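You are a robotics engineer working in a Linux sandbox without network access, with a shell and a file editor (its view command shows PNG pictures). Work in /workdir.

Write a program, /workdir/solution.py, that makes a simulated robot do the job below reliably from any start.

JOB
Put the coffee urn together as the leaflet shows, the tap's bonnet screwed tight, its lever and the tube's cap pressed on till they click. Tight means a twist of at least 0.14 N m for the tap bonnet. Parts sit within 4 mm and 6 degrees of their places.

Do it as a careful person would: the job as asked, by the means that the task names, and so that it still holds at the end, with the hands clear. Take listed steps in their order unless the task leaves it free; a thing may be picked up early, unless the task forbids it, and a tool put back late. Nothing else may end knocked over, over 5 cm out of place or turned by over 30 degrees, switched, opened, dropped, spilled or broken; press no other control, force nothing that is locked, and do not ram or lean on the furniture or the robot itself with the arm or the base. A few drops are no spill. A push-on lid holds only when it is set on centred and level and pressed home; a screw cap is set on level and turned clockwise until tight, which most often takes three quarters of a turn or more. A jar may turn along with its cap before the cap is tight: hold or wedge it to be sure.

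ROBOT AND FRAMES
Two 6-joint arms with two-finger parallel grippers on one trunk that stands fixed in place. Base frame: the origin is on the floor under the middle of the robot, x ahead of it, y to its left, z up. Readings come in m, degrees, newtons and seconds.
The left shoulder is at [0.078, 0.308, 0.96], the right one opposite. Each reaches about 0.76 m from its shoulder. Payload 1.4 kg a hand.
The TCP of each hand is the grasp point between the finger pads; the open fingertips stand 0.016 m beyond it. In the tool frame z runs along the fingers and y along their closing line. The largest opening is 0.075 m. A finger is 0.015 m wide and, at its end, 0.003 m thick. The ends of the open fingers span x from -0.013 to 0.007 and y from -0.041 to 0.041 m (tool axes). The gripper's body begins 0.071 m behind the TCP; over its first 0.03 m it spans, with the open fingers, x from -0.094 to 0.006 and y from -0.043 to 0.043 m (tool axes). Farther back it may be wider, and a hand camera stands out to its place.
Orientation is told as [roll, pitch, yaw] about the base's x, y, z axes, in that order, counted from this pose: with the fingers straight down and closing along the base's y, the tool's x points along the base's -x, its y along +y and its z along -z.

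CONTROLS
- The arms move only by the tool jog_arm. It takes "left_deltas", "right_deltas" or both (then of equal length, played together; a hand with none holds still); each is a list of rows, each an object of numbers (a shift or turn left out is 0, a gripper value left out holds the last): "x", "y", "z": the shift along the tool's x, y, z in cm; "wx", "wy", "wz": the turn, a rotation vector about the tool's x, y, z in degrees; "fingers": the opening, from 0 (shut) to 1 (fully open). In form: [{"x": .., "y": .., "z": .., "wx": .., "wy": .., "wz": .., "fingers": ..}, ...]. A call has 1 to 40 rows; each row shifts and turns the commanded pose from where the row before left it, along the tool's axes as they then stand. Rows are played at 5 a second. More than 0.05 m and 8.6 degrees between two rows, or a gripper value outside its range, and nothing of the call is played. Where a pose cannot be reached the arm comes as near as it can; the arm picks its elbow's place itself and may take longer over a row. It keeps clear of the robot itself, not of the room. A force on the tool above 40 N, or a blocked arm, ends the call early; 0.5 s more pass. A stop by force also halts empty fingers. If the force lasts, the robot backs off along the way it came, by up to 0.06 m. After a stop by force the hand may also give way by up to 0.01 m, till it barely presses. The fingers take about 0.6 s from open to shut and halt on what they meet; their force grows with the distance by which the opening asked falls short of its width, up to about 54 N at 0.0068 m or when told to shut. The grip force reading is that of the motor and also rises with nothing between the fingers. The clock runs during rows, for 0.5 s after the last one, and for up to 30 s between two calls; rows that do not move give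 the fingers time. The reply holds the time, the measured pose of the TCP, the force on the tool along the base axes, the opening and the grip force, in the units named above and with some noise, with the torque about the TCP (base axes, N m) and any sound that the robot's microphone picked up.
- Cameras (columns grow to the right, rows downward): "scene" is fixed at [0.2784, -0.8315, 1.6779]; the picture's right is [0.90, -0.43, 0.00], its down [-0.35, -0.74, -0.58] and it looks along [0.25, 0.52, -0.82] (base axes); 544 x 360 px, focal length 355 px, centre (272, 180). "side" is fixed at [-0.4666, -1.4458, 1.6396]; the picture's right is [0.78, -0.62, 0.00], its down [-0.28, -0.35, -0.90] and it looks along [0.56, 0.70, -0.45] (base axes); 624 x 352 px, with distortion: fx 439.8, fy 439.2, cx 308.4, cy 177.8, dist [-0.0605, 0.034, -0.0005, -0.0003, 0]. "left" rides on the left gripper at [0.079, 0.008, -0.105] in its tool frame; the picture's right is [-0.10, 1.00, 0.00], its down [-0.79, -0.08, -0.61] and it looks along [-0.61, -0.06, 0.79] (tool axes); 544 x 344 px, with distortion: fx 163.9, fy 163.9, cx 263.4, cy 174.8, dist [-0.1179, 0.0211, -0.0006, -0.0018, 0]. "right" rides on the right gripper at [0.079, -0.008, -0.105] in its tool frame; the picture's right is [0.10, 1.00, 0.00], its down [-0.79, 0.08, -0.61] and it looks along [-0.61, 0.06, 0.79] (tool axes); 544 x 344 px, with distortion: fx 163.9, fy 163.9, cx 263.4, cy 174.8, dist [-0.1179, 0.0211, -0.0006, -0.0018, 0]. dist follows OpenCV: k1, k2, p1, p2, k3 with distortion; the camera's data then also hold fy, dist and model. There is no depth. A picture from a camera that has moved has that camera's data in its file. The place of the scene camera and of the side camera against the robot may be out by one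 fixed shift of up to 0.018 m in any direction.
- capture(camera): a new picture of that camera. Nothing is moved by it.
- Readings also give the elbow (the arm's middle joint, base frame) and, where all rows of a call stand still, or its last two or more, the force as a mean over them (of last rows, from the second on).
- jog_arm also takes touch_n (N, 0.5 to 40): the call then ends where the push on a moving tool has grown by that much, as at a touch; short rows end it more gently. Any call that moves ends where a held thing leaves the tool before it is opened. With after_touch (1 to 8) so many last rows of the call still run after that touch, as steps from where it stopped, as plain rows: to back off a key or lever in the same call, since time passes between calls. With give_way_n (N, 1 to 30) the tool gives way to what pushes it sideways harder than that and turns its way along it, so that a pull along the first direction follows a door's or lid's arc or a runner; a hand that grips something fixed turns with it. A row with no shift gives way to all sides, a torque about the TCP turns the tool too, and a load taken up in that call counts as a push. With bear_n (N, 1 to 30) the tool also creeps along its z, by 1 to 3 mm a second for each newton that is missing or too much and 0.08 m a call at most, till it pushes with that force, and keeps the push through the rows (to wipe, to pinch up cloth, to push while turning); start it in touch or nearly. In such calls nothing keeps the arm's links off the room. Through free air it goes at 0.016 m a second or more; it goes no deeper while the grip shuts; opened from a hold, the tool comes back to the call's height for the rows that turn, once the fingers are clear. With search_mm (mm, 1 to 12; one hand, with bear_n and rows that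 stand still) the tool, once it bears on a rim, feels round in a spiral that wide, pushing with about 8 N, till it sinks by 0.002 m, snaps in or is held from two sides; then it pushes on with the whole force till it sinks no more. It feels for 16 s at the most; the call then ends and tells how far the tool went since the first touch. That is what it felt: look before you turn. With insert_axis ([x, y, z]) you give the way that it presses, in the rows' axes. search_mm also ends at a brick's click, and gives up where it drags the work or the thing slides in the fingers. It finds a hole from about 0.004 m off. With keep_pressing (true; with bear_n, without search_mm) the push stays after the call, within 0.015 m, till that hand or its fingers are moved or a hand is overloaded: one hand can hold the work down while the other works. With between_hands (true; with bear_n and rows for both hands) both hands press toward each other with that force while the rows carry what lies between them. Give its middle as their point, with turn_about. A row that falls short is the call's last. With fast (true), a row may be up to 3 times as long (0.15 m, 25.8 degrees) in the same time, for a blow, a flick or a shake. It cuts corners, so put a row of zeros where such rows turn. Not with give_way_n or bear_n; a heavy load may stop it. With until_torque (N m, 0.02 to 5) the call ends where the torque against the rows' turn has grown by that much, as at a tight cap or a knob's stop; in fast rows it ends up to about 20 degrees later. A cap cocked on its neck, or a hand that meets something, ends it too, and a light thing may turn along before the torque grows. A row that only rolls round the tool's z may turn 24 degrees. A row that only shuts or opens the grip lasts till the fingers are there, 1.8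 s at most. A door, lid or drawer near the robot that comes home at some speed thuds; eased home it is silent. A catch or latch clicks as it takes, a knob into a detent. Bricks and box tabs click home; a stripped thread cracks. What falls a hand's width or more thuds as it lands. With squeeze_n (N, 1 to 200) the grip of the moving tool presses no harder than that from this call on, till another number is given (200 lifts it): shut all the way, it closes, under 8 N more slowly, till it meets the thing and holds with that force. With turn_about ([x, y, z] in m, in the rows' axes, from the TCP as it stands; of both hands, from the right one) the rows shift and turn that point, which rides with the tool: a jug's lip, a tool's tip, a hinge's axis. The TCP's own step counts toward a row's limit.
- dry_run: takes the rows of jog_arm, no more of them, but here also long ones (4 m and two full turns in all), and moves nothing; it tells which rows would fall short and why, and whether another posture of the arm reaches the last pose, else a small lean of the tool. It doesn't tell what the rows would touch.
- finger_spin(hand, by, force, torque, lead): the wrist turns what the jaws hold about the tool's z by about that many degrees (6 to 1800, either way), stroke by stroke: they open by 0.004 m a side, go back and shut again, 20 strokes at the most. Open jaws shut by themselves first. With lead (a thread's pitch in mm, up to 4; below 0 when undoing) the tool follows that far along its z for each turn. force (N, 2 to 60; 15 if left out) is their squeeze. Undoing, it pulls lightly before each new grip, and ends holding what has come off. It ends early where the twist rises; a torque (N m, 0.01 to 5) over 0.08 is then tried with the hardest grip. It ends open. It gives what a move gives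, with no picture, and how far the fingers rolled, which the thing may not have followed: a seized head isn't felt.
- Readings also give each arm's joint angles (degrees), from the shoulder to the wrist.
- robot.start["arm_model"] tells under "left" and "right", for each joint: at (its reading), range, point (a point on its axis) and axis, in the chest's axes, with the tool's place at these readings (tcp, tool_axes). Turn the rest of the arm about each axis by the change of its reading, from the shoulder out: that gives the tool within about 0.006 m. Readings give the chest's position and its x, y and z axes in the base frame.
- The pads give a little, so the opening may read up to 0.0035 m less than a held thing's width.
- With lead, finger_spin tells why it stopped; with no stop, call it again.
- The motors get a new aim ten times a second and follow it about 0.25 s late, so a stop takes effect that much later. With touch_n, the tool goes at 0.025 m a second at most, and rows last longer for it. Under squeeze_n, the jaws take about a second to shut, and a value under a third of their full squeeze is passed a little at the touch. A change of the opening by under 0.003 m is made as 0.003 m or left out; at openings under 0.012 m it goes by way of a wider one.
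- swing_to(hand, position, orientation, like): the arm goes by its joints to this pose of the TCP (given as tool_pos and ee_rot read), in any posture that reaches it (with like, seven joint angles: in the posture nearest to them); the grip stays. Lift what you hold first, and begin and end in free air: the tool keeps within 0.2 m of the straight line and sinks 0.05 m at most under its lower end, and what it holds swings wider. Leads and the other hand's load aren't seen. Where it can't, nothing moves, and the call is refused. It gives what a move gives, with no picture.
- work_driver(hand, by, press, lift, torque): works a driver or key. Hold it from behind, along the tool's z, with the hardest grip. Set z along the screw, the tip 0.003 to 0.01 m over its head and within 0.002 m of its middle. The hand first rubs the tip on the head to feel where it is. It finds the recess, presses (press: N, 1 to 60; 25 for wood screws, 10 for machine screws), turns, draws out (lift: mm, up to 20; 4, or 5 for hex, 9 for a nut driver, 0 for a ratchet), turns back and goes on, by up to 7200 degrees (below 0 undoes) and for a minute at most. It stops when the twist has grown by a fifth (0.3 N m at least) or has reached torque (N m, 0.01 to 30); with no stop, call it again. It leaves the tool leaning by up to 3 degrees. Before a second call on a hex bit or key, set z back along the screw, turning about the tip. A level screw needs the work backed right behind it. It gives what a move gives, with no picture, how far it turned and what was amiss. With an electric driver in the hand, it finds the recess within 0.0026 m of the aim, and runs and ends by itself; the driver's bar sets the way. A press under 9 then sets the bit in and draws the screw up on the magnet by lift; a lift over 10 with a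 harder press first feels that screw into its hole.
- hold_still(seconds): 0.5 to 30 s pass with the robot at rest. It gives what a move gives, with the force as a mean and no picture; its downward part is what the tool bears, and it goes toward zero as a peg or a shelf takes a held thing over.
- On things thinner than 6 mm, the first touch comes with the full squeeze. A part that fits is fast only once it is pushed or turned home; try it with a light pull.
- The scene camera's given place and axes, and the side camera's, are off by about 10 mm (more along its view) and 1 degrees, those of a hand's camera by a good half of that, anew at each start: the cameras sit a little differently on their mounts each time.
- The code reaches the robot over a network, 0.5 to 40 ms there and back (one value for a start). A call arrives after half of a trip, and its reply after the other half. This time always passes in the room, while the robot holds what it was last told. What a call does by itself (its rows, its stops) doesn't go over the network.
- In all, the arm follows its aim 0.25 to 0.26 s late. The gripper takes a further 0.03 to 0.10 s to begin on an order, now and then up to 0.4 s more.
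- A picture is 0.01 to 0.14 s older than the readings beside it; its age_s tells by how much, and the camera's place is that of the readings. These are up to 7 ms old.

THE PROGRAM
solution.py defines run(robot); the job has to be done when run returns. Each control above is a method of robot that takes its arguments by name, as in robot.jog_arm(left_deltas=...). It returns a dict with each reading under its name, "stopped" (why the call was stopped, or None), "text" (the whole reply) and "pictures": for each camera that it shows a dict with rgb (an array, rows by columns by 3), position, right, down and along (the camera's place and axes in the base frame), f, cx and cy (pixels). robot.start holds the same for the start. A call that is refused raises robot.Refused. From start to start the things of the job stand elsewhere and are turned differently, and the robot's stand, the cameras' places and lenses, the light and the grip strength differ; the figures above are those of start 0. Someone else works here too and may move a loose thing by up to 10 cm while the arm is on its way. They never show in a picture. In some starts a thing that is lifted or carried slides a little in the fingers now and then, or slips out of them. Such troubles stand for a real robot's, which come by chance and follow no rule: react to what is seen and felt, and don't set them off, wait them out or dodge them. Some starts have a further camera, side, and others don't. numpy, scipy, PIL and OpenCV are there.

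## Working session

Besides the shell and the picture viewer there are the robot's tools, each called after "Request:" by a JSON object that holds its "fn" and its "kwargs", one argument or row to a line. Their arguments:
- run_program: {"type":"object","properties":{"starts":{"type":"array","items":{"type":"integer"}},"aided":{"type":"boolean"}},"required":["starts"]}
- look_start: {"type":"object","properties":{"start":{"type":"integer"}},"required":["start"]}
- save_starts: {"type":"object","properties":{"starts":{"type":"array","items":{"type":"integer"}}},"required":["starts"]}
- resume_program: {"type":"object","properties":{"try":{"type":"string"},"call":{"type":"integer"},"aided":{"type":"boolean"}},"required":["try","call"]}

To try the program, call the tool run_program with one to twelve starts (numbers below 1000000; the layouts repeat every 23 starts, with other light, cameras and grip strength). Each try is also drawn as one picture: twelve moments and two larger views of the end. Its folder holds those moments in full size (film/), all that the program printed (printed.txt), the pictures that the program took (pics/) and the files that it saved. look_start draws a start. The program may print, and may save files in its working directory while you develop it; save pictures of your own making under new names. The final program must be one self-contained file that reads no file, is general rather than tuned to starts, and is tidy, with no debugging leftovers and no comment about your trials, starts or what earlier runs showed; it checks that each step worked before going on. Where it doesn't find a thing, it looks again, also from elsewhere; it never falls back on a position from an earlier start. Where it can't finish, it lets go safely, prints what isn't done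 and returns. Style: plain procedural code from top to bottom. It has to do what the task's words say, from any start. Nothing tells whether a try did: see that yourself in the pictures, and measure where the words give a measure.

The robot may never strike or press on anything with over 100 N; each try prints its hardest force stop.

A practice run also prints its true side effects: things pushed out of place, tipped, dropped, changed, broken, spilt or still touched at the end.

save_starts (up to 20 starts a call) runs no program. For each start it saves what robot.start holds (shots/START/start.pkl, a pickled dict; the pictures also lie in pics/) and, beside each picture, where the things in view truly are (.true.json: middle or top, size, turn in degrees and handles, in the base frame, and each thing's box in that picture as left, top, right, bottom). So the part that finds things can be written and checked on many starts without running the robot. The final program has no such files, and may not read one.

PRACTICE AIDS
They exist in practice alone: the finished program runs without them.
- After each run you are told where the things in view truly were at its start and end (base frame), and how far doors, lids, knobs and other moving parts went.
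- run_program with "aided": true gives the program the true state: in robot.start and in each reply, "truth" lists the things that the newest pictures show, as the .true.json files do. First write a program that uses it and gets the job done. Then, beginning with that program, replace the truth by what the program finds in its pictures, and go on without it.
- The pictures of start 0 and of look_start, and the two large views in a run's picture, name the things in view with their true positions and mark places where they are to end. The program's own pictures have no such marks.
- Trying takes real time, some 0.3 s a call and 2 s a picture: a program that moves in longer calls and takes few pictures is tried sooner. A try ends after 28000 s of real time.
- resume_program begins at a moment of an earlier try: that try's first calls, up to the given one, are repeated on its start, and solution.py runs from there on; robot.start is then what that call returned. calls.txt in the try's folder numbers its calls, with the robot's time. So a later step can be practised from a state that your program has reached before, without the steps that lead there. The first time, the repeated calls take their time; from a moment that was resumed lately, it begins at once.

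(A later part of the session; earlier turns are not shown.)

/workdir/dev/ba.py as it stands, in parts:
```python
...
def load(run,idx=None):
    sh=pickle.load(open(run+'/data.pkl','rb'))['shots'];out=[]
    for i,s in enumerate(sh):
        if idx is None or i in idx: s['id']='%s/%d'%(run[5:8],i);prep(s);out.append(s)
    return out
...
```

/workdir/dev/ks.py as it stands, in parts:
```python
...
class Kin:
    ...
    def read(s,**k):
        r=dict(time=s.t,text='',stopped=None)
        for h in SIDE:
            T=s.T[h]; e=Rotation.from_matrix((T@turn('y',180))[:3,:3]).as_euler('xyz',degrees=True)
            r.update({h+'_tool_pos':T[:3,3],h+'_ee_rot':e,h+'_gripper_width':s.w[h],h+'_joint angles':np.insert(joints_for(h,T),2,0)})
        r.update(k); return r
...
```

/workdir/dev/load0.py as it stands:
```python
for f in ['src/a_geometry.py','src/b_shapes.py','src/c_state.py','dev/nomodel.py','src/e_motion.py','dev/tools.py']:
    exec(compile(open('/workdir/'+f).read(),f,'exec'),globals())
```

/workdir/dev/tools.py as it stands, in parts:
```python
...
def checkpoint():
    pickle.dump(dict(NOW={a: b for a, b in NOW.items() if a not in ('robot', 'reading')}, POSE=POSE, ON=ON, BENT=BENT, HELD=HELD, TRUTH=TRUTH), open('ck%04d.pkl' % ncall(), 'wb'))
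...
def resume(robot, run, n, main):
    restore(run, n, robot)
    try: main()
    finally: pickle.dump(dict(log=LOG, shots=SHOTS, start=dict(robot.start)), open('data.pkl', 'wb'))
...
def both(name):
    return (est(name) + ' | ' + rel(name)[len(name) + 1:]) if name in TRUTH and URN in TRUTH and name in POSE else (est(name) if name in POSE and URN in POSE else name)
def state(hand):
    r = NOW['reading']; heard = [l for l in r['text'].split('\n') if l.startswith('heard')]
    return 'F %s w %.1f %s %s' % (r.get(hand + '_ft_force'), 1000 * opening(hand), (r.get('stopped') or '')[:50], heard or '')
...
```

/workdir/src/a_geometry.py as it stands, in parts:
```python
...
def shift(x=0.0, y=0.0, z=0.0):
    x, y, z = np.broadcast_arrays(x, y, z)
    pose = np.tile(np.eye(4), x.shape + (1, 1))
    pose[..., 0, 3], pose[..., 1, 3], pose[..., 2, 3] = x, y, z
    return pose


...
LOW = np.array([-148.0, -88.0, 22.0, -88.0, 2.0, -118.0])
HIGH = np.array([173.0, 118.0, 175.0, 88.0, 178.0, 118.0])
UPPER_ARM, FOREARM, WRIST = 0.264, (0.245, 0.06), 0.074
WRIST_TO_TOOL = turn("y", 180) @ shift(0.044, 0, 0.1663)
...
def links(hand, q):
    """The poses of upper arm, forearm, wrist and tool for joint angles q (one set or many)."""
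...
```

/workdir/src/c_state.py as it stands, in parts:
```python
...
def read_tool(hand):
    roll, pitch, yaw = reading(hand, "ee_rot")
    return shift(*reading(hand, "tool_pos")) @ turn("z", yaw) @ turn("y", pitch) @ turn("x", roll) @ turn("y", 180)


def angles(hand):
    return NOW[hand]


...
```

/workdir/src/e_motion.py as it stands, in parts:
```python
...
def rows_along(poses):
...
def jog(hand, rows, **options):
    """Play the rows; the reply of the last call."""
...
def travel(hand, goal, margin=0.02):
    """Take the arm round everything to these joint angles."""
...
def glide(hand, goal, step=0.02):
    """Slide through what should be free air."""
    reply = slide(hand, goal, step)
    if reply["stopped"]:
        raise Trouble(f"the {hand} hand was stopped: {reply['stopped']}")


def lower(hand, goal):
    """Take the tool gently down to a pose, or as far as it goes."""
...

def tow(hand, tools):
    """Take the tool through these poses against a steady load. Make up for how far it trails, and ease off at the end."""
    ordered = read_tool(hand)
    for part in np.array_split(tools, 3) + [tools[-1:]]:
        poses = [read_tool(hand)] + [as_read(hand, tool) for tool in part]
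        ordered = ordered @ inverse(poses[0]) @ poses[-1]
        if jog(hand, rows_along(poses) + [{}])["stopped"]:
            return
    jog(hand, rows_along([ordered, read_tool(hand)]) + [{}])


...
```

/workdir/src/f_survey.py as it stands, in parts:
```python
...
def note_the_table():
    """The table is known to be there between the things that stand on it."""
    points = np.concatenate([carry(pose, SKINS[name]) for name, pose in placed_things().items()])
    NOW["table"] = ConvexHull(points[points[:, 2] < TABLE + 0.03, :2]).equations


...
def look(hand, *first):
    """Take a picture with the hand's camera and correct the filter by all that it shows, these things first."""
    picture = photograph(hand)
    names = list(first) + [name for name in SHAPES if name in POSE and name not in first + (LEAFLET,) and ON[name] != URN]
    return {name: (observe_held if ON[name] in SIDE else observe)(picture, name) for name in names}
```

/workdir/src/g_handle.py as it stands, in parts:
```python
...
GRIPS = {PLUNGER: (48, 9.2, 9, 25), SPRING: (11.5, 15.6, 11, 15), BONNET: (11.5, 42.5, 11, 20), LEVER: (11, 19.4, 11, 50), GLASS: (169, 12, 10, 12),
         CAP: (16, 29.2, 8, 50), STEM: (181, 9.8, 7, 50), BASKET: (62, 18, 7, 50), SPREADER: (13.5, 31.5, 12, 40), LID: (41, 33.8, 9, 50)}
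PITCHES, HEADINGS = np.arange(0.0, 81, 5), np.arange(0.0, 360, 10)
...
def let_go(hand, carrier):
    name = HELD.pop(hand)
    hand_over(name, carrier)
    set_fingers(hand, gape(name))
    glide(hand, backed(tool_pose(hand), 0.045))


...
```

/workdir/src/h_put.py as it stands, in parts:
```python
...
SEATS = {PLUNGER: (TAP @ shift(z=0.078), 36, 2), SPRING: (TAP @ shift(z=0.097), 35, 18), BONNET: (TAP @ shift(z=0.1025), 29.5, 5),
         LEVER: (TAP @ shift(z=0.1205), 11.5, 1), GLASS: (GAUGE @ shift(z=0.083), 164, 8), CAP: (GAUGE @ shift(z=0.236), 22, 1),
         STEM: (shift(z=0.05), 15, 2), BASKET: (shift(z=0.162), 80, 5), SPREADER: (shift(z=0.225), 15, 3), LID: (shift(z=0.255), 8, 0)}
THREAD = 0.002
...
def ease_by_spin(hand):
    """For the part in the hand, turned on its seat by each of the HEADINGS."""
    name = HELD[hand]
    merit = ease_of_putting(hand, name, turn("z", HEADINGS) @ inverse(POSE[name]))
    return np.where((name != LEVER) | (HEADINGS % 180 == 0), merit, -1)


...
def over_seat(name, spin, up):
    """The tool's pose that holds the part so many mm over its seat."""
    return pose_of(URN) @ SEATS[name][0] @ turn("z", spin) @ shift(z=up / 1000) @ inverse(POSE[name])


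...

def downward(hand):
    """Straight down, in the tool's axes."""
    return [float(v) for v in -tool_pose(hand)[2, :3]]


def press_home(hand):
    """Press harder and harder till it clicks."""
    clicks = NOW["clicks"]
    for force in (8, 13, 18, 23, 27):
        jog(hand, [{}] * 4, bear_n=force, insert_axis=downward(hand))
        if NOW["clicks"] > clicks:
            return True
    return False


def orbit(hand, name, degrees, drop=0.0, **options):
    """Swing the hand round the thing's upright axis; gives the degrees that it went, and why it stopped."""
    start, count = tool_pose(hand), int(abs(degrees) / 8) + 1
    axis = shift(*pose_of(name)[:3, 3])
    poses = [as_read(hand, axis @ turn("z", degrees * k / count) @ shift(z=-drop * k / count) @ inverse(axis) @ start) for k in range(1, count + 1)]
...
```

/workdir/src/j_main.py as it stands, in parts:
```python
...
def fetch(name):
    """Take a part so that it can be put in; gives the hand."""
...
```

```bash
cd /workdir && cat dev/tools.py dev/load.py dev/ks.py dev/ks.sh dev/dbg.py dev/lg.py solution.py dev/t7.py
```

```text
# ---- development helpers (exec'd after the source parts)
import pickle, time
np.set_printoptions(precision=4, suppress=True, linewidth=170)
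LOG, SHOTS, TRUTH = [], [], {}
_call = call
def note_truth(r):
    t = r.get('truth')
    if t:
        for x in (t if isinstance(t, list) else t['things']): TRUTH[x['name']] = x
def call(control, **k):
    r = _call(control, **k); note_truth(r)
    LOG.append((len(LOG) + 1, control, k, {a: b for a, b in r.items() if a != 'pictures'}))
    if control == 'capture':
        p = dict(r['pictures'][k['camera']])
        p.update(cam=k['camera'], n=len(LOG), tag=NOW.get('tag', ''), read={a: b for a, b in NOW['reading'].items() if a not in ('pictures', 'truth', 'text', 'arm_model')}, truth=dict(TRUTH), held=dict(HELD), pose={a: b.copy() for a, b in POSE.items()})
        SHOTS.append(p)
    return r
def shot(cam, tag=''):
    NOW['tag'] = tag; return call('capture', camera=cam)['pictures'][cam]
def true_pose(t):
    c = np.array(t['centre'], float); y = t['yaw']
    if t['name'] == URN:
        y -= 90; c[:2] -= 0.04184 * np.array([np.cos(np.radians(y)), np.sin(np.radians(y))])
    return standing(c[0], c[1], y, t['foot_top_z'][0])
def use_truth():
    for n, t in TRUTH.items():
        if n in SHAPES and n not in HELD.values(): believe(n, true_pose(t), doubt(0.5, 0.2, 0.1, 0.5))
def show(hand, tag=''):
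    r = NOW['reading']
    extra = [l for l in r['text'].split('\n') if not l.startswith(('left_', 'right_', 'chest', 'time', 'left joints', 'right joints'))]
    print(len(LOG), tag, 't', r['time'], 'p', reading(hand, 'tool_pos'), 'F', r.get(hand + '_mean force', r[hand + '_ft_force']), 'T', r[hand + '_torque'], 'w', r[hand + '_gripper_width'], r[hand + '_gripper_force'], (r['stopped'] or '')[:60], [e for e in extra if not e.startswith('stopped')])
def tr(n):
    t = TRUTH[n]; print('   truth', n, true_pose(t)[:3, 3], 'yaw', t['yaw'], 'tilt', t.get('tilt'), t['foot_top_z'])
def experiment(robot, main):
    begin(robot); note_truth(robot.start)
    try: main()
    finally: pickle.dump(dict(log=LOG, shots=SHOTS, start=dict(robot.start)), open('data.pkl', 'wb'))
CAM0 = {h: np.array(m) for h, m in dict(
    left=[[-0.10, -0.79, -0.61, 0.0794], [1.0, -0.08, -0.06, 0.0068], [0, -0.61, 0.79, -0.1034], [0, 0, 0, 1]],
    right=[[0.10, -0.79, -0.61, 0.080], [1.0, 0.08, 0.06, -0.0067], [0, -0.61, 0.79, -0.105], [0, 0, 0, 1]]).items()}
def rand_view(hand, target, dist, margin=0.035, pitch=(-15, 65), down=(0, 90), n=3000, spread=0.5):
    "a random free pose from which the target is in the clear part of the picture"
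    R = RANDOM
    ax = pointing(bearing(target - shoulder(hand)) + R.uniform(-110, 110, n), R.uniform(*pitch, n), R.normal(0, 18, n))
    d = unit(np.c_[R.uniform(-spread, spread, n), R.uniform(-0.7, -0.05, n), np.ones(n)]) * R.uniform(*dist, n)[:, None]
    p = carry(CAM0[hand], d); off = np.einsum('nij,nj->ni', ax[:, :3, :3], p)
    look = np.einsum('nij,nj->ni', ax[:, :3, :3], unit(p - CAM0[hand][:3, 3])); el = np.degrees(np.arcsin(-look[:, 2]))
    ax[:, :3, 3] = target - off; q = joints_for(hand, ax)
    ok = (slack(q) > 3) & (el > down[0]) & (el < down[1]); q = q[ok]
    if len(q): q = q[clearance(hand, q, room(hand), tool_balls(hand)) > margin]
    if not len(q): return None
    q = q[:4]; return q[np.argmin(np.abs(q - angles(hand)).max(1))]
def visit(hand, target, dist, tag, **k):
    q = rand_view(hand, np.array(target), dist, **k)
    if q is None: print('no view', tag); return
    try: travel(hand, q, 0.03)
    except Trouble as e: print(tag, e); return
    jog(hand, [{}]); shot(hand, tag); use_truth()

def draw(picture, names=None, k=2.0, gamma=0.75):
    im = cv2.resize(np.clip((picture['rgb'] / 255.) ** gamma * 255, 0, 255).astype(np.uint8), None, fx=k, fy=k, interpolation=cv2.INTER_CUBIC)
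    hand = ON[picture['camera']]
    for n in (names or [n for n in SHAPES if n in POSE] + ([hand] if hand else [])):
        pose = inverse(pose_of(picture['camera'])) @ pose_of(n)
        S_ = finger_edges(picture['width']) if n in SIDE else edge_samples(SHAPES[n], 3 * max(length(pose[:3, 3]), 0.1) / picture['f'])
        P, _, sh = outline(S_, pose)
        if n not in SIDE: sh = edge_scores(picture, S_, pose, 1)[1] & unhidden(picture, n, S_, pose)
        for u in project(picture, carry(pose, P))[sh]: cv2.circle(im, tuple(((u + .5) * k * 16 - 8).astype(int)), 12, (255, 0, 255), -1, cv2.LINE_AA, 4)
    return im
class Fake:
    class Refused(Exception): pass
    def __init__(s, start): s.start = start
def mont(ims, out='/workdir/pics/a.png', cols=3, scale=1.0, labels=None):
    import sys; sys.path.insert(0, '/workdir/dev'); import mont as M; M.mont(ims, out, cols, scale, labels)

# ---- overlays, checkpoints
import os
VERB = dict(fit=[], on=True, base=0)
_trial = trial
def trial(picture, name, *a, **k):
    f = _trial(picture, name, *a, **k); VERB['last'] = f; return f
_observe = observe
def observe(picture, name, *a, **k):
    r = _observe(picture, name, *a, **k); f = VERB.get('last'); VERB['pic'] = picture
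    if f: VERB['fit'].append('%s%s %.2f/%d/%.0f' % ('' if r else '!', name.split()[-1], f['share'], f['count'], f['surprise']))
    return r
def ncall(): return VERB['base'] + len(LOG)
def note(*a):
    with open('notes.txt', 'a') as f: print(ncall(), '%.0fs' % NOW['reading']['time'], *a, file=f)
_look = look
def look(hand, *first, **k):
    VERB['fit'].clear(); r = _look(hand, *first, **k)
    os.makedirs('dbg', exist_ok=True); p = VERB['pic']
    cv2.imwrite('dbg/%04d.png' % ncall(), np.vstack([draw(p), cv2.resize(np.clip((p['rgb'] / 255.) ** .75 * 255, 0, 255).astype(np.uint8), None, fx=2, fy=2, interpolation=cv2.INTER_CUBIC)])[..., ::-1])
    note('look', hand, ' '.join(VERB['fit'])); return r
def checkpoint():
    pickle.dump(dict(NOW={a: b for a, b in NOW.items() if a not in ('robot', 'reading')}, POSE=POSE, ON=ON, BENT=BENT, HELD=HELD, TRUTH=TRUTH), open('ck%04d.pkl' % ncall(), 'wb'))
def restore(run, n, robot=None):
    d = pickle.load(open(glob.glob(f'/workdir/runs/{run}*/ck{n:04d}.pkl')[0], 'rb')); VERB['base'] = n
    for a, b in d.items(): globals()[a].update(b)
    if robot is not None:
        NOW['robot'] = robot; take_readings(robot.start); note_truth(robot.start)
def resume(robot, run, n, main):
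    restore(run, n, robot)
    try: main()
    finally: pickle.dump(dict(log=LOG, shots=SHOTS, start=dict(robot.start)), open('data.pkl', 'wb'))
import glob
def rel(name, to=None):
    "true place of a thing in the urn's true axes (mm)"
    t = TRUTH[name]; U = true_pose(TRUTH[URN]); c = carry(inverse(U), np.array([t['centre']]))[0]
    return '%s true in urn %s z %s tilt %s yaw %.0f' % (name, np.round(1000 * c[:2], 1), np.round(1000 * (np.array(t['foot_top_z']) - TABLE), 1), t.get('tilt'), wrap(t['yaw'] - TRUTH[URN]['yaw']))
def est(name):
    P = relative(URN, name)[0]; return '%s est in urn %s tilt %.1f' % (name, np.round(1000 * P[:3, 3], 1), np.degrees(np.arccos(min(1, P[2, 2]))))

# ---- step notes
def both(name):
    return (est(name) + ' | ' + rel(name)[len(name) + 1:]) if name in TRUTH and URN in TRUTH and name in POSE else (est(name) if name in POSE and URN in POSE else name)
def state(hand):
    r = NOW['reading']; heard = [l for l in r['text'].split('\n') if l.startswith('heard')]
    return 'F %s w %.1f %s %s' % (r.get(hand + '_ft_force'), 1000 * opening(hand), (r.get('stopped') or '')[:50], heard or '')
def wrap_note(fname, after):
    f = globals()[fname]
    def g(*a, **k):
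        held = dict(HELD); r = f(*a, **k); after(held, r, *a, **k); return r
    globals()[fname] = g
def urn_note():
    return 'urn est %s %.0f' % (POSE[URN][:2, 3], bearing(POSE[URN][:, 0])) + (' true %s %.0f tilt %s' % (true_pose(TRUTH[URN])[:2, 3], wrap(TRUTH[URN]['yaw'] - 90), TRUTH[URN].get('tilt')) if URN in TRUTH else '')
if not os.environ.get('KIN'):
    wrap_note('take', lambda held, r, hand, name, hold: note('TAKEN', hand, 'pitch %.0f' % np.degrees(np.arccos(-hold[2, 2])), both(name), state(hand)))
    wrap_note('lower', lambda held, r, hand, goal: note('lowered', 'left %.1f' % (1000 * (tool_pose(hand) - goal)[2, 3]), both(HELD[hand]) if hand in HELD else '', state(hand)))
    wrap_note('let_go', lambda held, r, hand, carrier: note('LET GO', both(held[hand])))
    wrap_note('haul', lambda held, r, hand, hold, width, path: note('HAULED', hand, width, 'planned', path[-1][:2, 3], '%.0f' % bearing(path[-1][:, 0]), urn_note()))
    wrap_note('press_home', lambda held, r, hand: note('pressed', r, both(HELD[hand]), state(hand)))
    wrap_note('orbit', lambda held, r, hand, name, deg, *a, **k: note('orbit %.0f went %.0f' % (deg, r[0]), r[1], both(name), reading(hand, 'torque')) if deg < 0 else None)
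    wrap_note('put_in', lambda held, r, hand: checkpoint())
    wrap_note('bring_urn_near', lambda held, r, parts: checkpoint())
    wrap_note('survey', lambda held, r: (note('SURVEY', urn_note(), [n for n in SHAPES if n not in POSE]), checkpoint()))
def replay(run, ck, n):
    "offline: the filter of a checkpoint, with the picture of call n"
    d = pickle.load(open(glob.glob(f'/workdir/runs/{run}*/data.pkl')[0], 'rb')); restore(run, ck)
    base = len(open(glob.glob(f'/workdir/runs/{run}*/calls.txt')[0]).read().strip().split('\n')) - len(d['log'])
    s = [s for s in d['shots'] if s['n'] + base == n][0]; take_readings(s['read']); TRUTH.update(s['truth'])
    return prepare(s['cam'], s)
import glob as _g
for _f in sorted(_g.glob('/workdir/src/*.py'))+['/workdir/dev/tools.py']:
    exec(compile(open(_f).read(),_f,'exec'),globals())
# kinematic stand-in: tests the planning only
import os; os.environ["KIN"]="1"
exec(open('/workdir/dev/load.py').read())
import sys, traceback
LAY=pickle.load(open('/workdir/dev/layouts.pkl','rb'))
class Kin:
    class Refused(Exception): pass
    def __init__(s):
        s.T={h:links(h,station(h,45))[3] for h in SIDE}; s.w={h:0.03 for h in SIDE}; s.t=0; s.start=dict(s.read(),pictures={}); s.turned=0
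    def read(s,**k):
        r=dict(time=s.t,text='',stopped=None)
        for h in SIDE:
            T=s.T[h]; e=Rotation.from_matrix((T@turn('y',180))[:3,:3]).as_euler('xyz',degrees=True)
            r.update({h+'_tool_pos':T[:3,3],h+'_ee_rot':e,h+'_gripper_width':s.w[h],h+'_joint angles':np.insert(joints_for(h,T),2,0)})
        r.update(k); return r
    def jog_arm(s,**k):
        for h in SIDE:
            for row in k.get(h+'_deltas',()):
                d=np.array([row.get(a,0) for a in ('x','y','z','wx','wy','wz')],float)
                if length(d[:3])>5 or length(d[3:])>8.6: print('   ROW TOO LONG',d)
                s.T[h]=s.T[h]@nudge(np.r_[d[:3]/100,np.radians(d[3:])]); s.t+=0.2
                if slack(joints_for(h,s.T[h]))<-1: print('   OUT OF REACH',h,joints_for(h,s.T[h])); raise RuntimeError
                if 'fingers' in row: s.w[h]=row['fingers']*OPEN or NOW['w']
        s.t+=0.5
        if 'until_torque' in k:
            s.turned+=sum(length(np.array([r.get(a,0) for a in('wx','wy','wz')])) for h in SIDE for r in k.get(h+'_deltas',())); EV.append('.')
            if s.turned>1080: return s.read(stopped='torque')
        return s.read(text='heard: snap' if 'bear_n' in k else '')
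EV=[]
def look(hand,*first,**k): return {n:True for n in first}
def check_table(*a,**k): pass
def check_hold(hand): pass
_approach=approach
def approach(hand,name,hold,width):
    NOW['w']=width-0.016; _approach(hand,name,hold,width)
    EV.append('%s:%s%.0f'%(hand[0].upper(),name.split()[-1][:4],np.degrees(np.arccos(-(pose_of(name)@hold)[2,2]))))
_haul=haul
def haul(hand,hold,width,path):
    _haul(hand,hold,width,path); EV.append('(%s %.2f %.2f %.0f)'%('tap' if width>.02 else 'handle',*POSE[URN][:2,3],bearing(POSE[URN][:,0]))); TR.append(path)
_set_down=set_down
def set_down(hand,spot): _set_down(hand,spot); EV.append('(down %.2f %.2f)'%tuple(spot[:2,3]))
_orbit=orbit
def orbit(hand,name,degrees,drop=0.0,**k):
    went,st=_orbit(hand,name,degrees,drop,**k)
    return (-5 if st else went),st
TR=[]
def setup(s,jit=0):
    robot=Kin(); begin(robot); EV.clear(); TR.clear()
    R=np.random.default_rng(s); G=standing(*R.normal(0,0.015*jit,2),R.normal(0,2*jit),0)
    for n,p in LAY[s%23].items(): believe(n,G@p,doubt(.5,.2,.1,.5))
    for n,p in ON_BOARD.items(): believe(n,p,doubt(.5,.2,.1,.5),BOARD)
    note_the_table(); return robot
def survey(): pass
_begin=begin
if __name__=='__main__':
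  for s in eval(sys.argv[1]):
    begin=_begin; robot=setup(s,s>=23); t0=time.time(); begin=lambda r:None
    try: run(robot); res='ok'
    except Exception as e: res='FAIL %r'%e; (traceback.print_exc(limit=-3) if not isinstance(e,Trouble) else 0)
    print(s,res,'%.0fs sim %.0fs cpu'%(robot.t,time.time()-t0),' '.join(EV).replace('. ','.'),flush=True)
#!/bin/bash
export OMP_NUM_THREADS=1 OPENBLAS_NUM_THREADS=1
cd /workdir
timeout 560 python3 dev/ks.py "range($1,$2,2)" > /tmp/k0.txt 2>&1 &
timeout 560 python3 dev/ks.py "range($1+1,$2,2)" > /tmp/k1.txt 2>&1
wait; cat /tmp/k0.txt /tmp/k1.txt
# python3 dev/dbg.py RUN calls [x0,y0,x1,y1 in 1x px] [cols] [scale] [raw: 0 overlay,1 raw,2 both]
import sys,glob,cv2,numpy as np
sys.path.insert(0,'/workdir/dev');from mont import mont
run=glob.glob('/workdir/runs/'+sys.argv[1]+'*')[0];F=sorted(glob.glob(run+'/dbg/*.png'));N=[int(f[-8:-4]) for f in F]
want=set(eval('np.r_[%s]'%sys.argv[2]).tolist());c=eval(sys.argv[3]) if len(sys.argv)>3 else (170,60,370,220)
cols=int(sys.argv[4]) if len(sys.argv)>4 else 4;sc=float(sys.argv[5]) if len(sys.argv)>5 else 1;raw=int(sys.argv[6]) if len(sys.argv)>6 else 0
ims=[];L=[]
for f,n in zip(F,N):
    if n in want:
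        im=cv2.imread(f)[...,::-1];h=im.shape[0]//2
        for k in ([0,1] if raw==2 else [raw]): ims.append(im[k*h:(k+1)*h][2*c[1]:2*c[3],2*c[0]:2*c[2]]);L.append(n)
mont(ims,'/workdir/pics/a.png',cols,sc,L)
# python3 dev/lg.py RUN a:b [hand]
import pickle,sys,glob,numpy as np
np.set_printoptions(precision=4,suppress=True,linewidth=200)
run=glob.glob('/workdir/runs/'+sys.argv[1]+'*')[0]; d=pickle.load(open(run+'/data.pkl','rb')); a,b=map(int,sys.argv[2].split(':'))
base=len(open(run+'/calls.txt').read().strip().split('\n'))-len(d['log'])
for n,c,k,r in d['log']:
    if a<=n+base<b and c!='capture':
        h='left' if 'left_deltas' in k else 'right'; rows=k.get(h+'_deltas',[]); tot=np.array([[x.get(q,0) for q in ('x','y','z','wx','wy','wz')] for x in rows]).sum(0) if rows else 0
        print(n+base,h[0],len(rows),np.round(tot,1),{x:y for x,y in k.items() if 'deltas' not in x and x!='insert_axis'},[x['fingers'] for x in rows if 'fingers' in x][:1],'p',np.array(r[h+'_tool_pos']),'F',r[h+'_ft_force'],'w',r[h+'_gripper_width'],r[h+'_gripper_force'],(r['stopped'] or '')[:90],[l for l in r['text'].split('\n') if l.startswith('heard')] or '')
exec(open('/workdir/dev/load.py').read())
def main():
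  believe(BASKET,SEATS[BASKET][0],doubt(1,1,1,0),URN)
  for name,ups in ((SPREADER,(5,-5,-15)),(LID,(0,-10))):
    hand=fetch(name); checkpoint(); mouth=SEATS[name][1]
    h=HEADINGS[ease_by_spin(hand).argmax()]
    travel(hand,aim(hand,over_seat(name,h,mouth+20)))
    for up in (12,7,3): look(hand,name,URN); glide(hand,over_seat(name,h,mouth+up)); print(both(name))
    checkpoint()
    for up in ups:
        lower(hand,over_seat(name,h,up)); look(hand,name,URN); print(both(name),state(hand)[:30])
        if off_seat(name)[2]>up+3: break
    if name==LID: print(press_home(hand),both(name))
    let_go(hand,URN); look(hand,URN,name); print('final',both(name)); checkpoint()
def run(robot): resume(robot,'025',115,main)
exec(open('/workdir/dev/load.py').read())
def jac(h,q):
    T=links(h,q)[3]; J=apart(T,links(h,q+0.01*np.eye(6))[3]).T/np.radians(0.01); return np.kron(np.eye(2),T[:3,:3])@J
np.set_printoptions(precision=2)
for run in sorted(glob.glob('/workdir/runs/0*')):
    if not os.path.exists(run+'/data.pkl'): continue
    d=pickle.load(open(run+'/data.pkl','rb')); L=[l for l in d['log'] if l[1]=='jog_arm']
    for a,b in zip(L,L[1:]):
      for h in SIDE:
        rows=b[2].get(h+'_deltas')
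        if rows and all(set(x)<= {'fingers'} for x in rows) and 'bear_n' not in b[2] and h+'_ft_force' in a[3] and length(np.subtract(a[3][h+'_ft_force'],b[3][h+'_ft_force']))>7:
            out=[]
            for r in (a[3],b[3]):
                NOW['reading']=r; q=joints_for(h,read_tool(h)); out.append((q,jac(h,q).T@np.r_[r[h+'_ft_force'],r[h+'_torque']]))
            dq=out[0][0]-out[1][0]; dt=out[0][1]-out[1][1]
            print(run[-11:],h[0],'dq',dq,'dtau',dt,'K',np.where(abs(dq)>0.4,dt/np.radians(dq),0).round())
```

View /workdir/start0/pics/000_scene.png

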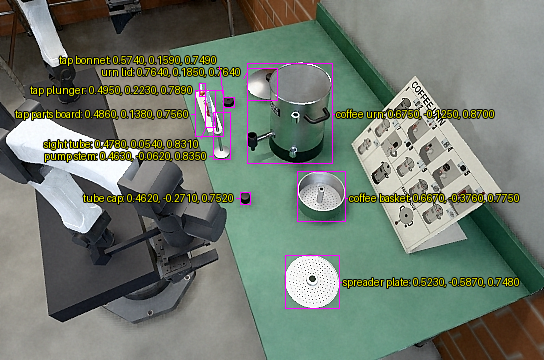

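```bash
cd /workdir && ls -la pics runs | head -70; ls runs/026*; cat runs/026*/notes.txt | tail -30
```

```text
pics:
total 11952
drwxr-xr-x 2 agent agent    4096 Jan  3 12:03 .
drwxr-xr-x 8 agent agent    4096 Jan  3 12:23 ..
-rw-r--r-- 1 agent agent 1903234 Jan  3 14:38 a.png
-rw-r--r-- 1 agent agent 2205349 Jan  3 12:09 b.png
-rw-r--r-- 1 agent agent  927976 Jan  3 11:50 leaf.png
-rw-r--r-- 1 agent agent 3490018 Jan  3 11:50 m0.png
-rw-r--r-- 1 agent agent 3690789 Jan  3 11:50 m1.png

runs:
total 128
drwxr-xr-x 32 agent agent 4096 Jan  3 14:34 .
drwxr-xr-x  8 agent agent 4096 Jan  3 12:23 ..
drwxr-xr-x  3 agent agent 4096 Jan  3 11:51 003_start15
drwxr-xr-x  4 agent agent 4096 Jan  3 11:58 004_start0
drwxr-xr-x  4 agent agent 4096 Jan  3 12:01 005_start21
drwxr-xr-x  4 agent agent 4096 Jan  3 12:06 006_start21
drwxr-xr-x  4 agent agent 4096 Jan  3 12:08 007_start10
drwxr-xr-x  4 agent agent 4096 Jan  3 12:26 008_start21
drwxr-xr-x  4 agent agent 4096 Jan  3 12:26 008_start5
drwxr-xr-x  4 agent agent 4096 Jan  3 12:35 009_start21
drwxr-xr-x  4 agent agent 4096 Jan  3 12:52 010_start12
drwxr-xr-x  4 agent agent 4096 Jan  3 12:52 010_start13
drwxr-xr-x  4 agent agent 4096 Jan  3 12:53 010_start15
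drwxr-xr-x  4 agent agent 4096 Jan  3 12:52 010_start19
drwxr-xr-x  4 agent agent 4096 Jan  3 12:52 010_start22
drwxr-xr-x  4 agent agent 4096 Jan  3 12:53 010_start4
drwxr-xr-x  5 agent agent 4096 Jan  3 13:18 011_start18
drwxr-xr-x  5 agent agent 4096 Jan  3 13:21 012_start18
drwxr-xr-x  5 agent agent 4096 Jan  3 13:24 013_start18
drwxr-xr-x  5 agent agent 4096 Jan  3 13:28 014_start18
drwxr-xr-x  5 agent agent 4096 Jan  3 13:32 015_start18
drwxr-xr-x  3 agent agent 4096 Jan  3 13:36 016_start18
drwxr-xr-x  5 agent agent 4096 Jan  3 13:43 017_start18
drwxr-xr-x  5 agent agent 4096 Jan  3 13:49 018_start18
drwxr-xr-x  5 agent agent 4096 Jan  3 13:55 019_start18
drwxr-xr-x  4 agent agent 4096 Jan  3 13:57 020_start18
drwxr-xr-x  5 agent agent 4096 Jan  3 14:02 021_start18
drwxr-xr-x  5 agent agent 4096 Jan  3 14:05 022_start18
drwxr-xr-x  4 agent agent 4096 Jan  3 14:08 023_start18
drwxr-xr-x  5 agent agent 4096 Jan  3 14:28 024_start18
drwxr-xr-x  5 agent agent 4096 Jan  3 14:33 025_start18
drwxr-xr-x  5 agent agent 4096 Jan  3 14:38 026_start18
calls.txt
ck0126.pkl
ck0133.pkl
ck0141.pkl
ck0151.pkl
ck0159.pkl
ck0175.pkl
data.pkl
dbg
film
film.png
notes.txt
pics
printed.txt
solution.py
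119 173s look left plate 0.97/105/4 urn 0.90/30/0
121 175s look left plate 0.97/112/2
126 180s look left plate 0.90/104/1
126 180s TAKEN left pitch 40 spreader plate est in urn [142.1 238.3  31.3] tilt 0.4 | true in urn [139.9 240.4] z [29. 48.] tilt 1 yaw -107 F [0.2, -1.0, -1.7] w 31.1  
128 187s look left plate 0.81/104/0 !urn 0.52/154/8 lid 0.97/31/1
130 188s look left plate 0.99/104/0 !urn 0.49/171/2 lid 0.91/35/1
132 190s look left plate 1.00/100/0 !urn 0.47/171/5 lid 0.94/35/0
134 192s lowered left -0.9 spreader plate est in urn [  0.2  -1.1 229.1] tilt 0.1 | true in urn [-1.3  0.5] z [224. 244.] tilt 1 yaw -73 F [3.4, -1.7, -0.4] w 31.1  
135 192s look left plate 0.96/57/1 !urn 0.43/215/1 lid 0.74/38/0
137 195s lowered left 5.1 spreader plate est in urn [ -2.5   4.2 225.3] tilt 1.4 | true in urn [-4.5  4.3] z [221. 244.] tilt 2 yaw -74 F [-1.3, 0.6, 3.5] w 31.1  
138 195s look left plate 0.68/28/0 !urn 0.47/200/10 lid 0.71/21/1
140 198s LET GO spreader plate est in urn [ -2.6   4.1 225.6] tilt 1.3 | true in urn [-0.4  0.2] z [224. 240.] tilt 0 yaw -74
141 198s look left !urn 0.50/189/4 plate 0.82/78/4 lid 0.89/35/4
144 203s look left lid 0.95/106/1
146 205s look left lid 0.95/128/1
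151 210s look left lid 0.85/109/1
151 210s TAKEN left pitch 45 urn lid est in urn [-270.5 -261.9   28.9] tilt 1.5 | true in urn [-267.5 -260.9] z [21. 76.] tilt 2 yaw 102 F [4.7, 0.1, -4.0] w 35.2  
154 218s look left !lid 0.46/109/0 urn 0.79/28/12
156 219s look left !lid 0.45/109/0 urn 0.59/37/3
158 221s look left !lid 0.44/109/0 !urn 0.53/40/1
162 225s lowered left 1.7 urn lid est in urn [ -0.3   1.1 256.7] tilt 0.4 | true in urn [-2.3  0.7] z [255. 307.] tilt 1 yaw 66 F [-3.2, 0.5, -1.0] w 35.2  
163 225s look left !lid 0.43/109/0 !urn 0.52/44/3
166 229s lowered left 6.2 urn lid est in urn [  0.9  -0.3 251.1] tilt 0.1 | true in urn [-0.6 -0.8] z [251. 300.] tilt 0 yaw 65 F [-3.1, 1.6, -2.1] w 35.2 stopped in row 2 (left hand): the force on the too 
167 229s look left !lid 0.47/108/1 !urn 0.41/73/4
172 236s pressed False urn lid est in urn [ -7.6   6.8 242.2] tilt 4.1 | true in urn [-4.   2.2] z [251. 303.] tilt 1 yaw 64 F [-12.4, 5.7, 21.2] w 35.2  
174 238s LET GO urn lid est in urn [ -7.6   6.8 242.2] tilt 4.1 | true in urn [-2.3  0.7] z [251. 299.] tilt 0 yaw 65
175 238s look left !urn 0.32/137/2 !lid 0.30/66/1
```

View /workdir/pics/leaf.png

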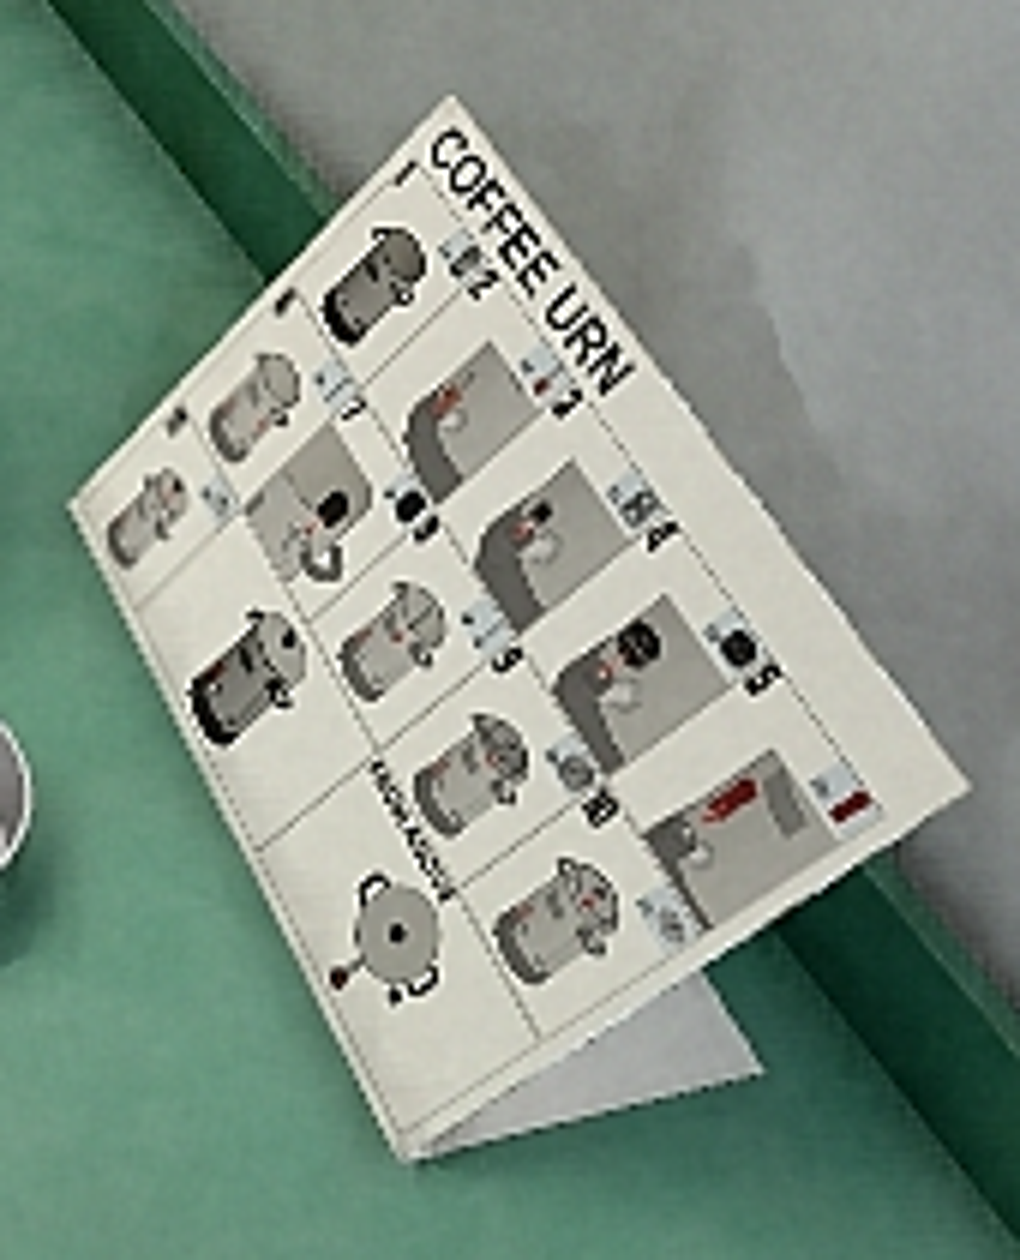

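```bash
cd /workdir && python3 - <<'E'
import re
p='src/h_put.py'; s=open(p).read()
s=s.replace("SPREADER: (shift(z=0.225), 15, 3), LID: (shift(z=0.255), 8, 0)}","SPREADER: (shift(z=0.224), 16, 3), LID: (shift(z=0.251), 12, 1)}")
a=s.index("def downward(hand):"); b=s.index("def orbit(")
s=s[:a]+'''def press_home(hand):
    """Press straight down, harder and harder, till it clicks; then ease off."""
    clicks, start, ordered = NOW["clicks"], angles(hand), read_tool(hand)
    for force in (8, 14, 20, 26, 32):
        target = bearing_down(hand, start, force)
        stopped, ordered = jog(hand, rows_along([ordered, target]) + [{}] * 2)["stopped"], target
        if stopped or NOW["clicks"] > clicks:
            break
    if not stopped:
        jog(hand, rows_along([ordered, read_tool(hand)]) + [{}])
    return NOW["clicks"] > clicks


'''+s[b:]
open(p,'w').write(s)
p='src/e_motion.py'; s=open(p).read()
s=s.replace('''def tow(hand, tools):''','''def bearing_down(hand, q, force):
    """The pose to order so that the soft arm, standing at q, presses straight down with this force."""
    tips = links(hand, q + 0.01 * np.eye(7, 6))[3] @ [0, 0, 0.01, 1]
    rise = (tips[:6, 2] - tips[6, 2]) / np.radians(0.01)
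    return links(hand, np.clip(q - np.degrees(force * rise / STIFFNESS), LOW, HIGH))[3]


def tow(hand, tools):''')
open(p,'w').write(s)
p='src/a_geometry.py'; s=open(p).read()
s=s.replace('''UPPER_ARM, FOREARM''','''STIFFNESS = np.array([400.0, 400.0, 400.0, 15.0, 15.0, 15.0])
UPPER_ARM, FOREARM''',1)
open(p,'w').write(s)
p='src/g_handle.py'; s=open(p).read()
s=s.replace("LID: (41, 33.8, 9, 50)","LID: (41, 35, 9, 50)")
open(p,'w').write(s)
E
cat > solution.py <<'E'
exec(open('/workdir/dev/load.py').read())
def main():
  NOW['clicks']=0; note_the_table()
  name=CAP
  hand=fetch(name); checkpoint(); mouth=SEATS[name][1]
  h=HEADINGS[ease_by_spin(hand).argmax()]
  travel(hand,aim(hand,over_seat(name,h,mouth+20)))
  for up in (12,7,3): look(hand,name,URN); glide(hand,over_seat(name,h,mouth+up)); print(both(name))
  checkpoint()
  lower(hand,over_seat(name,h,1)); look(hand,name,URN); print(both(name),state(hand))
  checkpoint()
  print(press_home(hand),both(name))
  let_go(hand,URN); look(hand,URN,name); print('final',both(name)); checkpoint()
def run(robot): resume(robot,'018',218,main)
E
ls runs | grep 018; cat runs/018*/notes.txt | tail -12
```

```text
018_start18
191 304s look left tube 0.81/37/0 urn 0.88/169/0 cap 1.00/17/1 stem 0.74/50/0 !basket 0.51/41/0 plate 1.00/53/0
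193 306s look left tube 0.76/55/0 urn 0.89/179/1 cap 1.00/19/1 stem 0.86/50/1 !basket 0.47/17/0 plate 0.97/58/0 lid 1.00/20/0
197 311s look left tube 0.69/52/0 urn 0.91/158/0 cap 1.00/20/0 stem 0.72/50/0 !basket 0.47/19/0 plate 0.97/59/0 lid 0.87/15/1
199 317s look left tube 0.63/52/0 stem 0.58/19/0
203 320s look left tube 0.73/52/0 urn 0.94/17/10 stem 0.70/23/2
205 321s look left tube 0.67/52/0 urn 0.87/23/1 stem 0.77/30/0
207 323s look left tube 0.73/52/0 urn 0.82/33/1 stem 0.83/35/1
209 325s look left tube 0.79/52/0 urn 0.62/58/1 stem 0.80/40/2
211 329s look left tube 0.71/38/0 urn 0.71/126/5 stem 0.81/58/1 basket 1.00/12/0
213 333s look left tube 0.80/40/0 urn 0.76/70/3 stem 0.75/83/2 basket 0.91/58/1
215 335s look left tube 0.80/40/0 urn 0.58/77/8 stem 0.84/81/3 basket 0.91/64/0
218 337s look left urn 0.56/75/0 stem 0.76/79/9 basket 0.96/50/2
```

Request:
{"fn": "resume_program", "kwargs": {
  "try": "018_start18",
  "call": 218,
  "aided": true
}}

```text
start 18: the program ran to its end; ended at 373 s after 29 calls; force stops 0; side effects: none; picture: runs/027_start18/film.png
truly, at the start (base frame, m): coffee urn middle [0.599, 0.055, 0.87], turned -97.0 degrees; tap plunger middle [0.401, 0.397, 0.789], turned -92.0 degrees; tap spring middle [0.399, 0.342, 0.77], turned -92.0 degrees; sight tube middle [0.394, 0.227, 0.831], turned -92.0 degrees; pump stem middle [0.605, -0.381, 0.835], turned 54.0 degrees; coffee basket middle [0.625, -0.209, 0.775], turned 30.0 degrees; spreader plate middle [0.429, -0.224, 0.748], turned 177.0 degrees; urn lid middle [0.709, 0.364, 0.764], turned 26.0 degrees; tap bonnet middle [0.496, 0.377, 0.749], turned -167.0 degrees; tap lever middle [0.396, 0.284, 0.788], turned -92.0 degrees; tube cap middle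 [0.391, -0.045, 0.752], turned -22.0 degrees; tap parts board middle [0.397, 0.312, 0.756], turned -92.0 degrees
truly, at the end (base frame, m): coffee urn middle [0.599, 0.055, 0.87], turned -97.0 degrees; sight tube middle [0.558, -0.039, 0.91], turned -80.0 degrees; pump stem middle [0.605, -0.381, 0.835], turned 54.0 degrees; coffee basket middle [0.625, -0.209, 0.775], turned 30.0 degrees; spreader plate middle [0.429, -0.224, 0.748], turned 177.0 degrees; urn lid middle [0.709, 0.364, 0.764], turned 26.0 degrees; tap bonnet middle [0.478, 0.07, 0.851], turned 101.0 degrees; tap lever middle [0.466, 0.073, 0.89], turned -98.0 degrees; tube cap middle [0.558, -0.04, 0.99], turned -39.0 degrees; tap parts board middle [0.397, 0.312, 0.756], turned -92.0 degrees
tube cap est in urn [ 70.8 100.8 267.4] tilt 0.4 | true in urn [ 70.7 101.3] z [266. 291.] tilt 1 yaw 57
tube cap est in urn [ 70.3  99.5 267. ] tilt 0.3 | true in urn [70.  99.2] z [267. 292.] tilt 1 yaw 58
tube cap est in urn [ 70.6 100.1 259.7] tilt 0.2 | true in urn [ 69.8 100.2] z [259. 284.] tilt 0 yaw 57
tube cap est in urn [ 70.  100.5 245.4] tilt 0.2 | true in urn [69. 99.] z [246. 271.] tilt 0 yaw 58 F [-4.6, -2.8, -1.8] w 29.2 stopped in row 3 (right hand): the force on the to 
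True tube cap est in urn [ 71.8 100.5 237.3] tilt 1.8 | true in urn [71.  99.3] z [238. 263.] tilt 1 yaw 58
final tube cap est in urn [ 71.4 100.1 237.7] tilt 1.7 | true in urn [71.  99.3] z [238. 263.] tilt 0 yaw 58
```

```bash
cd /workdir && cat runs/027*/notes.txt; python3 dev/lg.py 027 234:250
```

```text
222 347s look right cap 1.00/36/0 urn 0.90/150/0 board 1.00/64/0 !basket 0.51/83/0 plate 0.97/58/1 lid 1.00/14/0
224 349s look right cap 1.00/49/2 urn 0.91/119/0 board 0.96/70/0 !basket 0.51/69/0 plate 0.91/46/1 lid 0.61/23/0
229 354s look right cap 1.00/33/2 urn 0.89/95/1 board 0.94/72/1 !basket 0.48/63/0 plate 1.00/35/0 lid 0.83/23/0
229 354s TAKEN right pitch 45 tube cap est in urn [237.5 126.8  36.6] tilt 1.2 | true in urn [237.  125.7] z [35. 60.] tilt 0 yaw 75 F [0.4, 0.3, -0.7] w 29.2  
231 359s look right cap 1.00/32/3 !urn 0.54/206/4 board 1.00/15/2 basket 1.00/28/2 lid 0.95/56/0
233 360s look right cap 0.94/32/0 urn 0.64/205/5 board 1.00/15/0 basket 1.00/34/1 lid 0.93/54/0
235 361s look right cap 1.00/32/0 urn 0.58/208/1 board 1.00/16/2 basket 1.00/32/1 lid 0.89/53/0
239 366s lowered left 8.7 tube cap est in urn [ 70.2 100.1 245.7] tilt 0.2 | true in urn [69. 99.] z [245. 271.] tilt 0 yaw 58 F [-4.6, -2.8, -1.8] w 29.2 stopped in row 3 (right hand): the force on the to 
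240 366s look right cap 0.89/27/1 urn 0.63/218/1 board 1.00/20/0 basket 1.00/39/1 lid 0.90/52/0
244 371s pressed True tube cap est in urn [ 71.8 100.5 237.3] tilt 1.8 | true in urn [71.  99.3] z [238. 263.] tilt 1 yaw 58 F [-6.4, -3.2, 0.8] w 29.2  
246 373s LET GO tube cap est in urn [ 71.8 100.5 237.3] tilt 1.8 | true in urn [71.  99.3] z [238. 263.] tilt 0 yaw 58
247 373s look right urn 0.63/236/1 cap 0.73/45/7 board 1.00/30/1 basket 1.00/49/1 lid 0.96/56/0
234 r 2 [ 0.   0.1  0.2 -0.4  0.  -0.1] {} [] p [ 0.5562 -0.0465  1.0267] F [-2.5, -0.6, -0.8] w 0.0292 43.9  
236 r 2 [ 0.4  0.   0.4  0.1  0.6 -0.1] {} [] p [ 0.5561 -0.0467  1.0194] F [1.5, 0.7, 1.7] w 0.0292 44.1  
237 r 7 [ 1.6  0.2  1.7 -0.1  0.1  0.1] {'touch_n': 6} [] p [ 0.5569 -0.0476  1.0066] F [-2.5, -1.3, -1.9] w 0.0292 44.0 stopped in row 6 (right hand): the force on the tool changed by as much as was asked; the  
238 r 4 [ 0.7  0.2  0.7 -0.1  0.2 -0. ] {'touch_n': 6} [] p [ 0.5567 -0.047   1.0052] F [-1.9, -0.1, 0.0] w 0.0292 43.5 stopped in row 3 (right hand): the force on the tool changed by as much as was asked; the  
239 r 4 [ 0.6  0.1  0.6 -0.1  0.2 -0. ] {'touch_n': 6} [] p [ 0.5565 -0.0467  1.0052] F [-4.6, -2.8, -1.8] w 0.0292 43.6 stopped in row 3 (right hand): the force on the tool changed by as much as was asked; the  
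241 r 3 [ 2.5  0.1  0.1 -0.3  5.4 -0.4] {} [] p [ 0.5546 -0.0475  0.9985] F [1.2, 1.3, 1.7] w 0.0292 43.8  
242 r 3 [ 1.8  0.1  0.1 -0.2  4.1 -0.3] {} [] p [ 0.5528 -0.0464  0.9961] F [2.9, 1.5, 9.0] w 0.0292 43.8  
243 r 3 [ 1.8  0.1  0.1 -0.2  4.1 -0.2] {} [] p [ 0.5528 -0.0475  0.9935] F [2.3, 0.8, 10.2] w 0.0292 43.7  ['heard: snap']
244 r 3 [ -5.1  -0.2  -0.3   0.3 -11.    0.7] {} [] p [ 0.5553 -0.0462  0.9974] F [-6.4, -3.2, 0.8] w 0.0292 44.1  
245 r 1 [0 0 0 0 0 0] {} [0.6026666666666668] p [ 0.554  -0.0466  0.9955] F [-2.5, -0.9, -1.5] w 0.0451 0.1  
246 r 4 [-1.5 -0.2 -4.2  0.   0.  -0. ] {} [] p [ 0.5402 -0.054   1.0328] F [0.8, -0.1, 0.6] w 0.0451 0.1  
```

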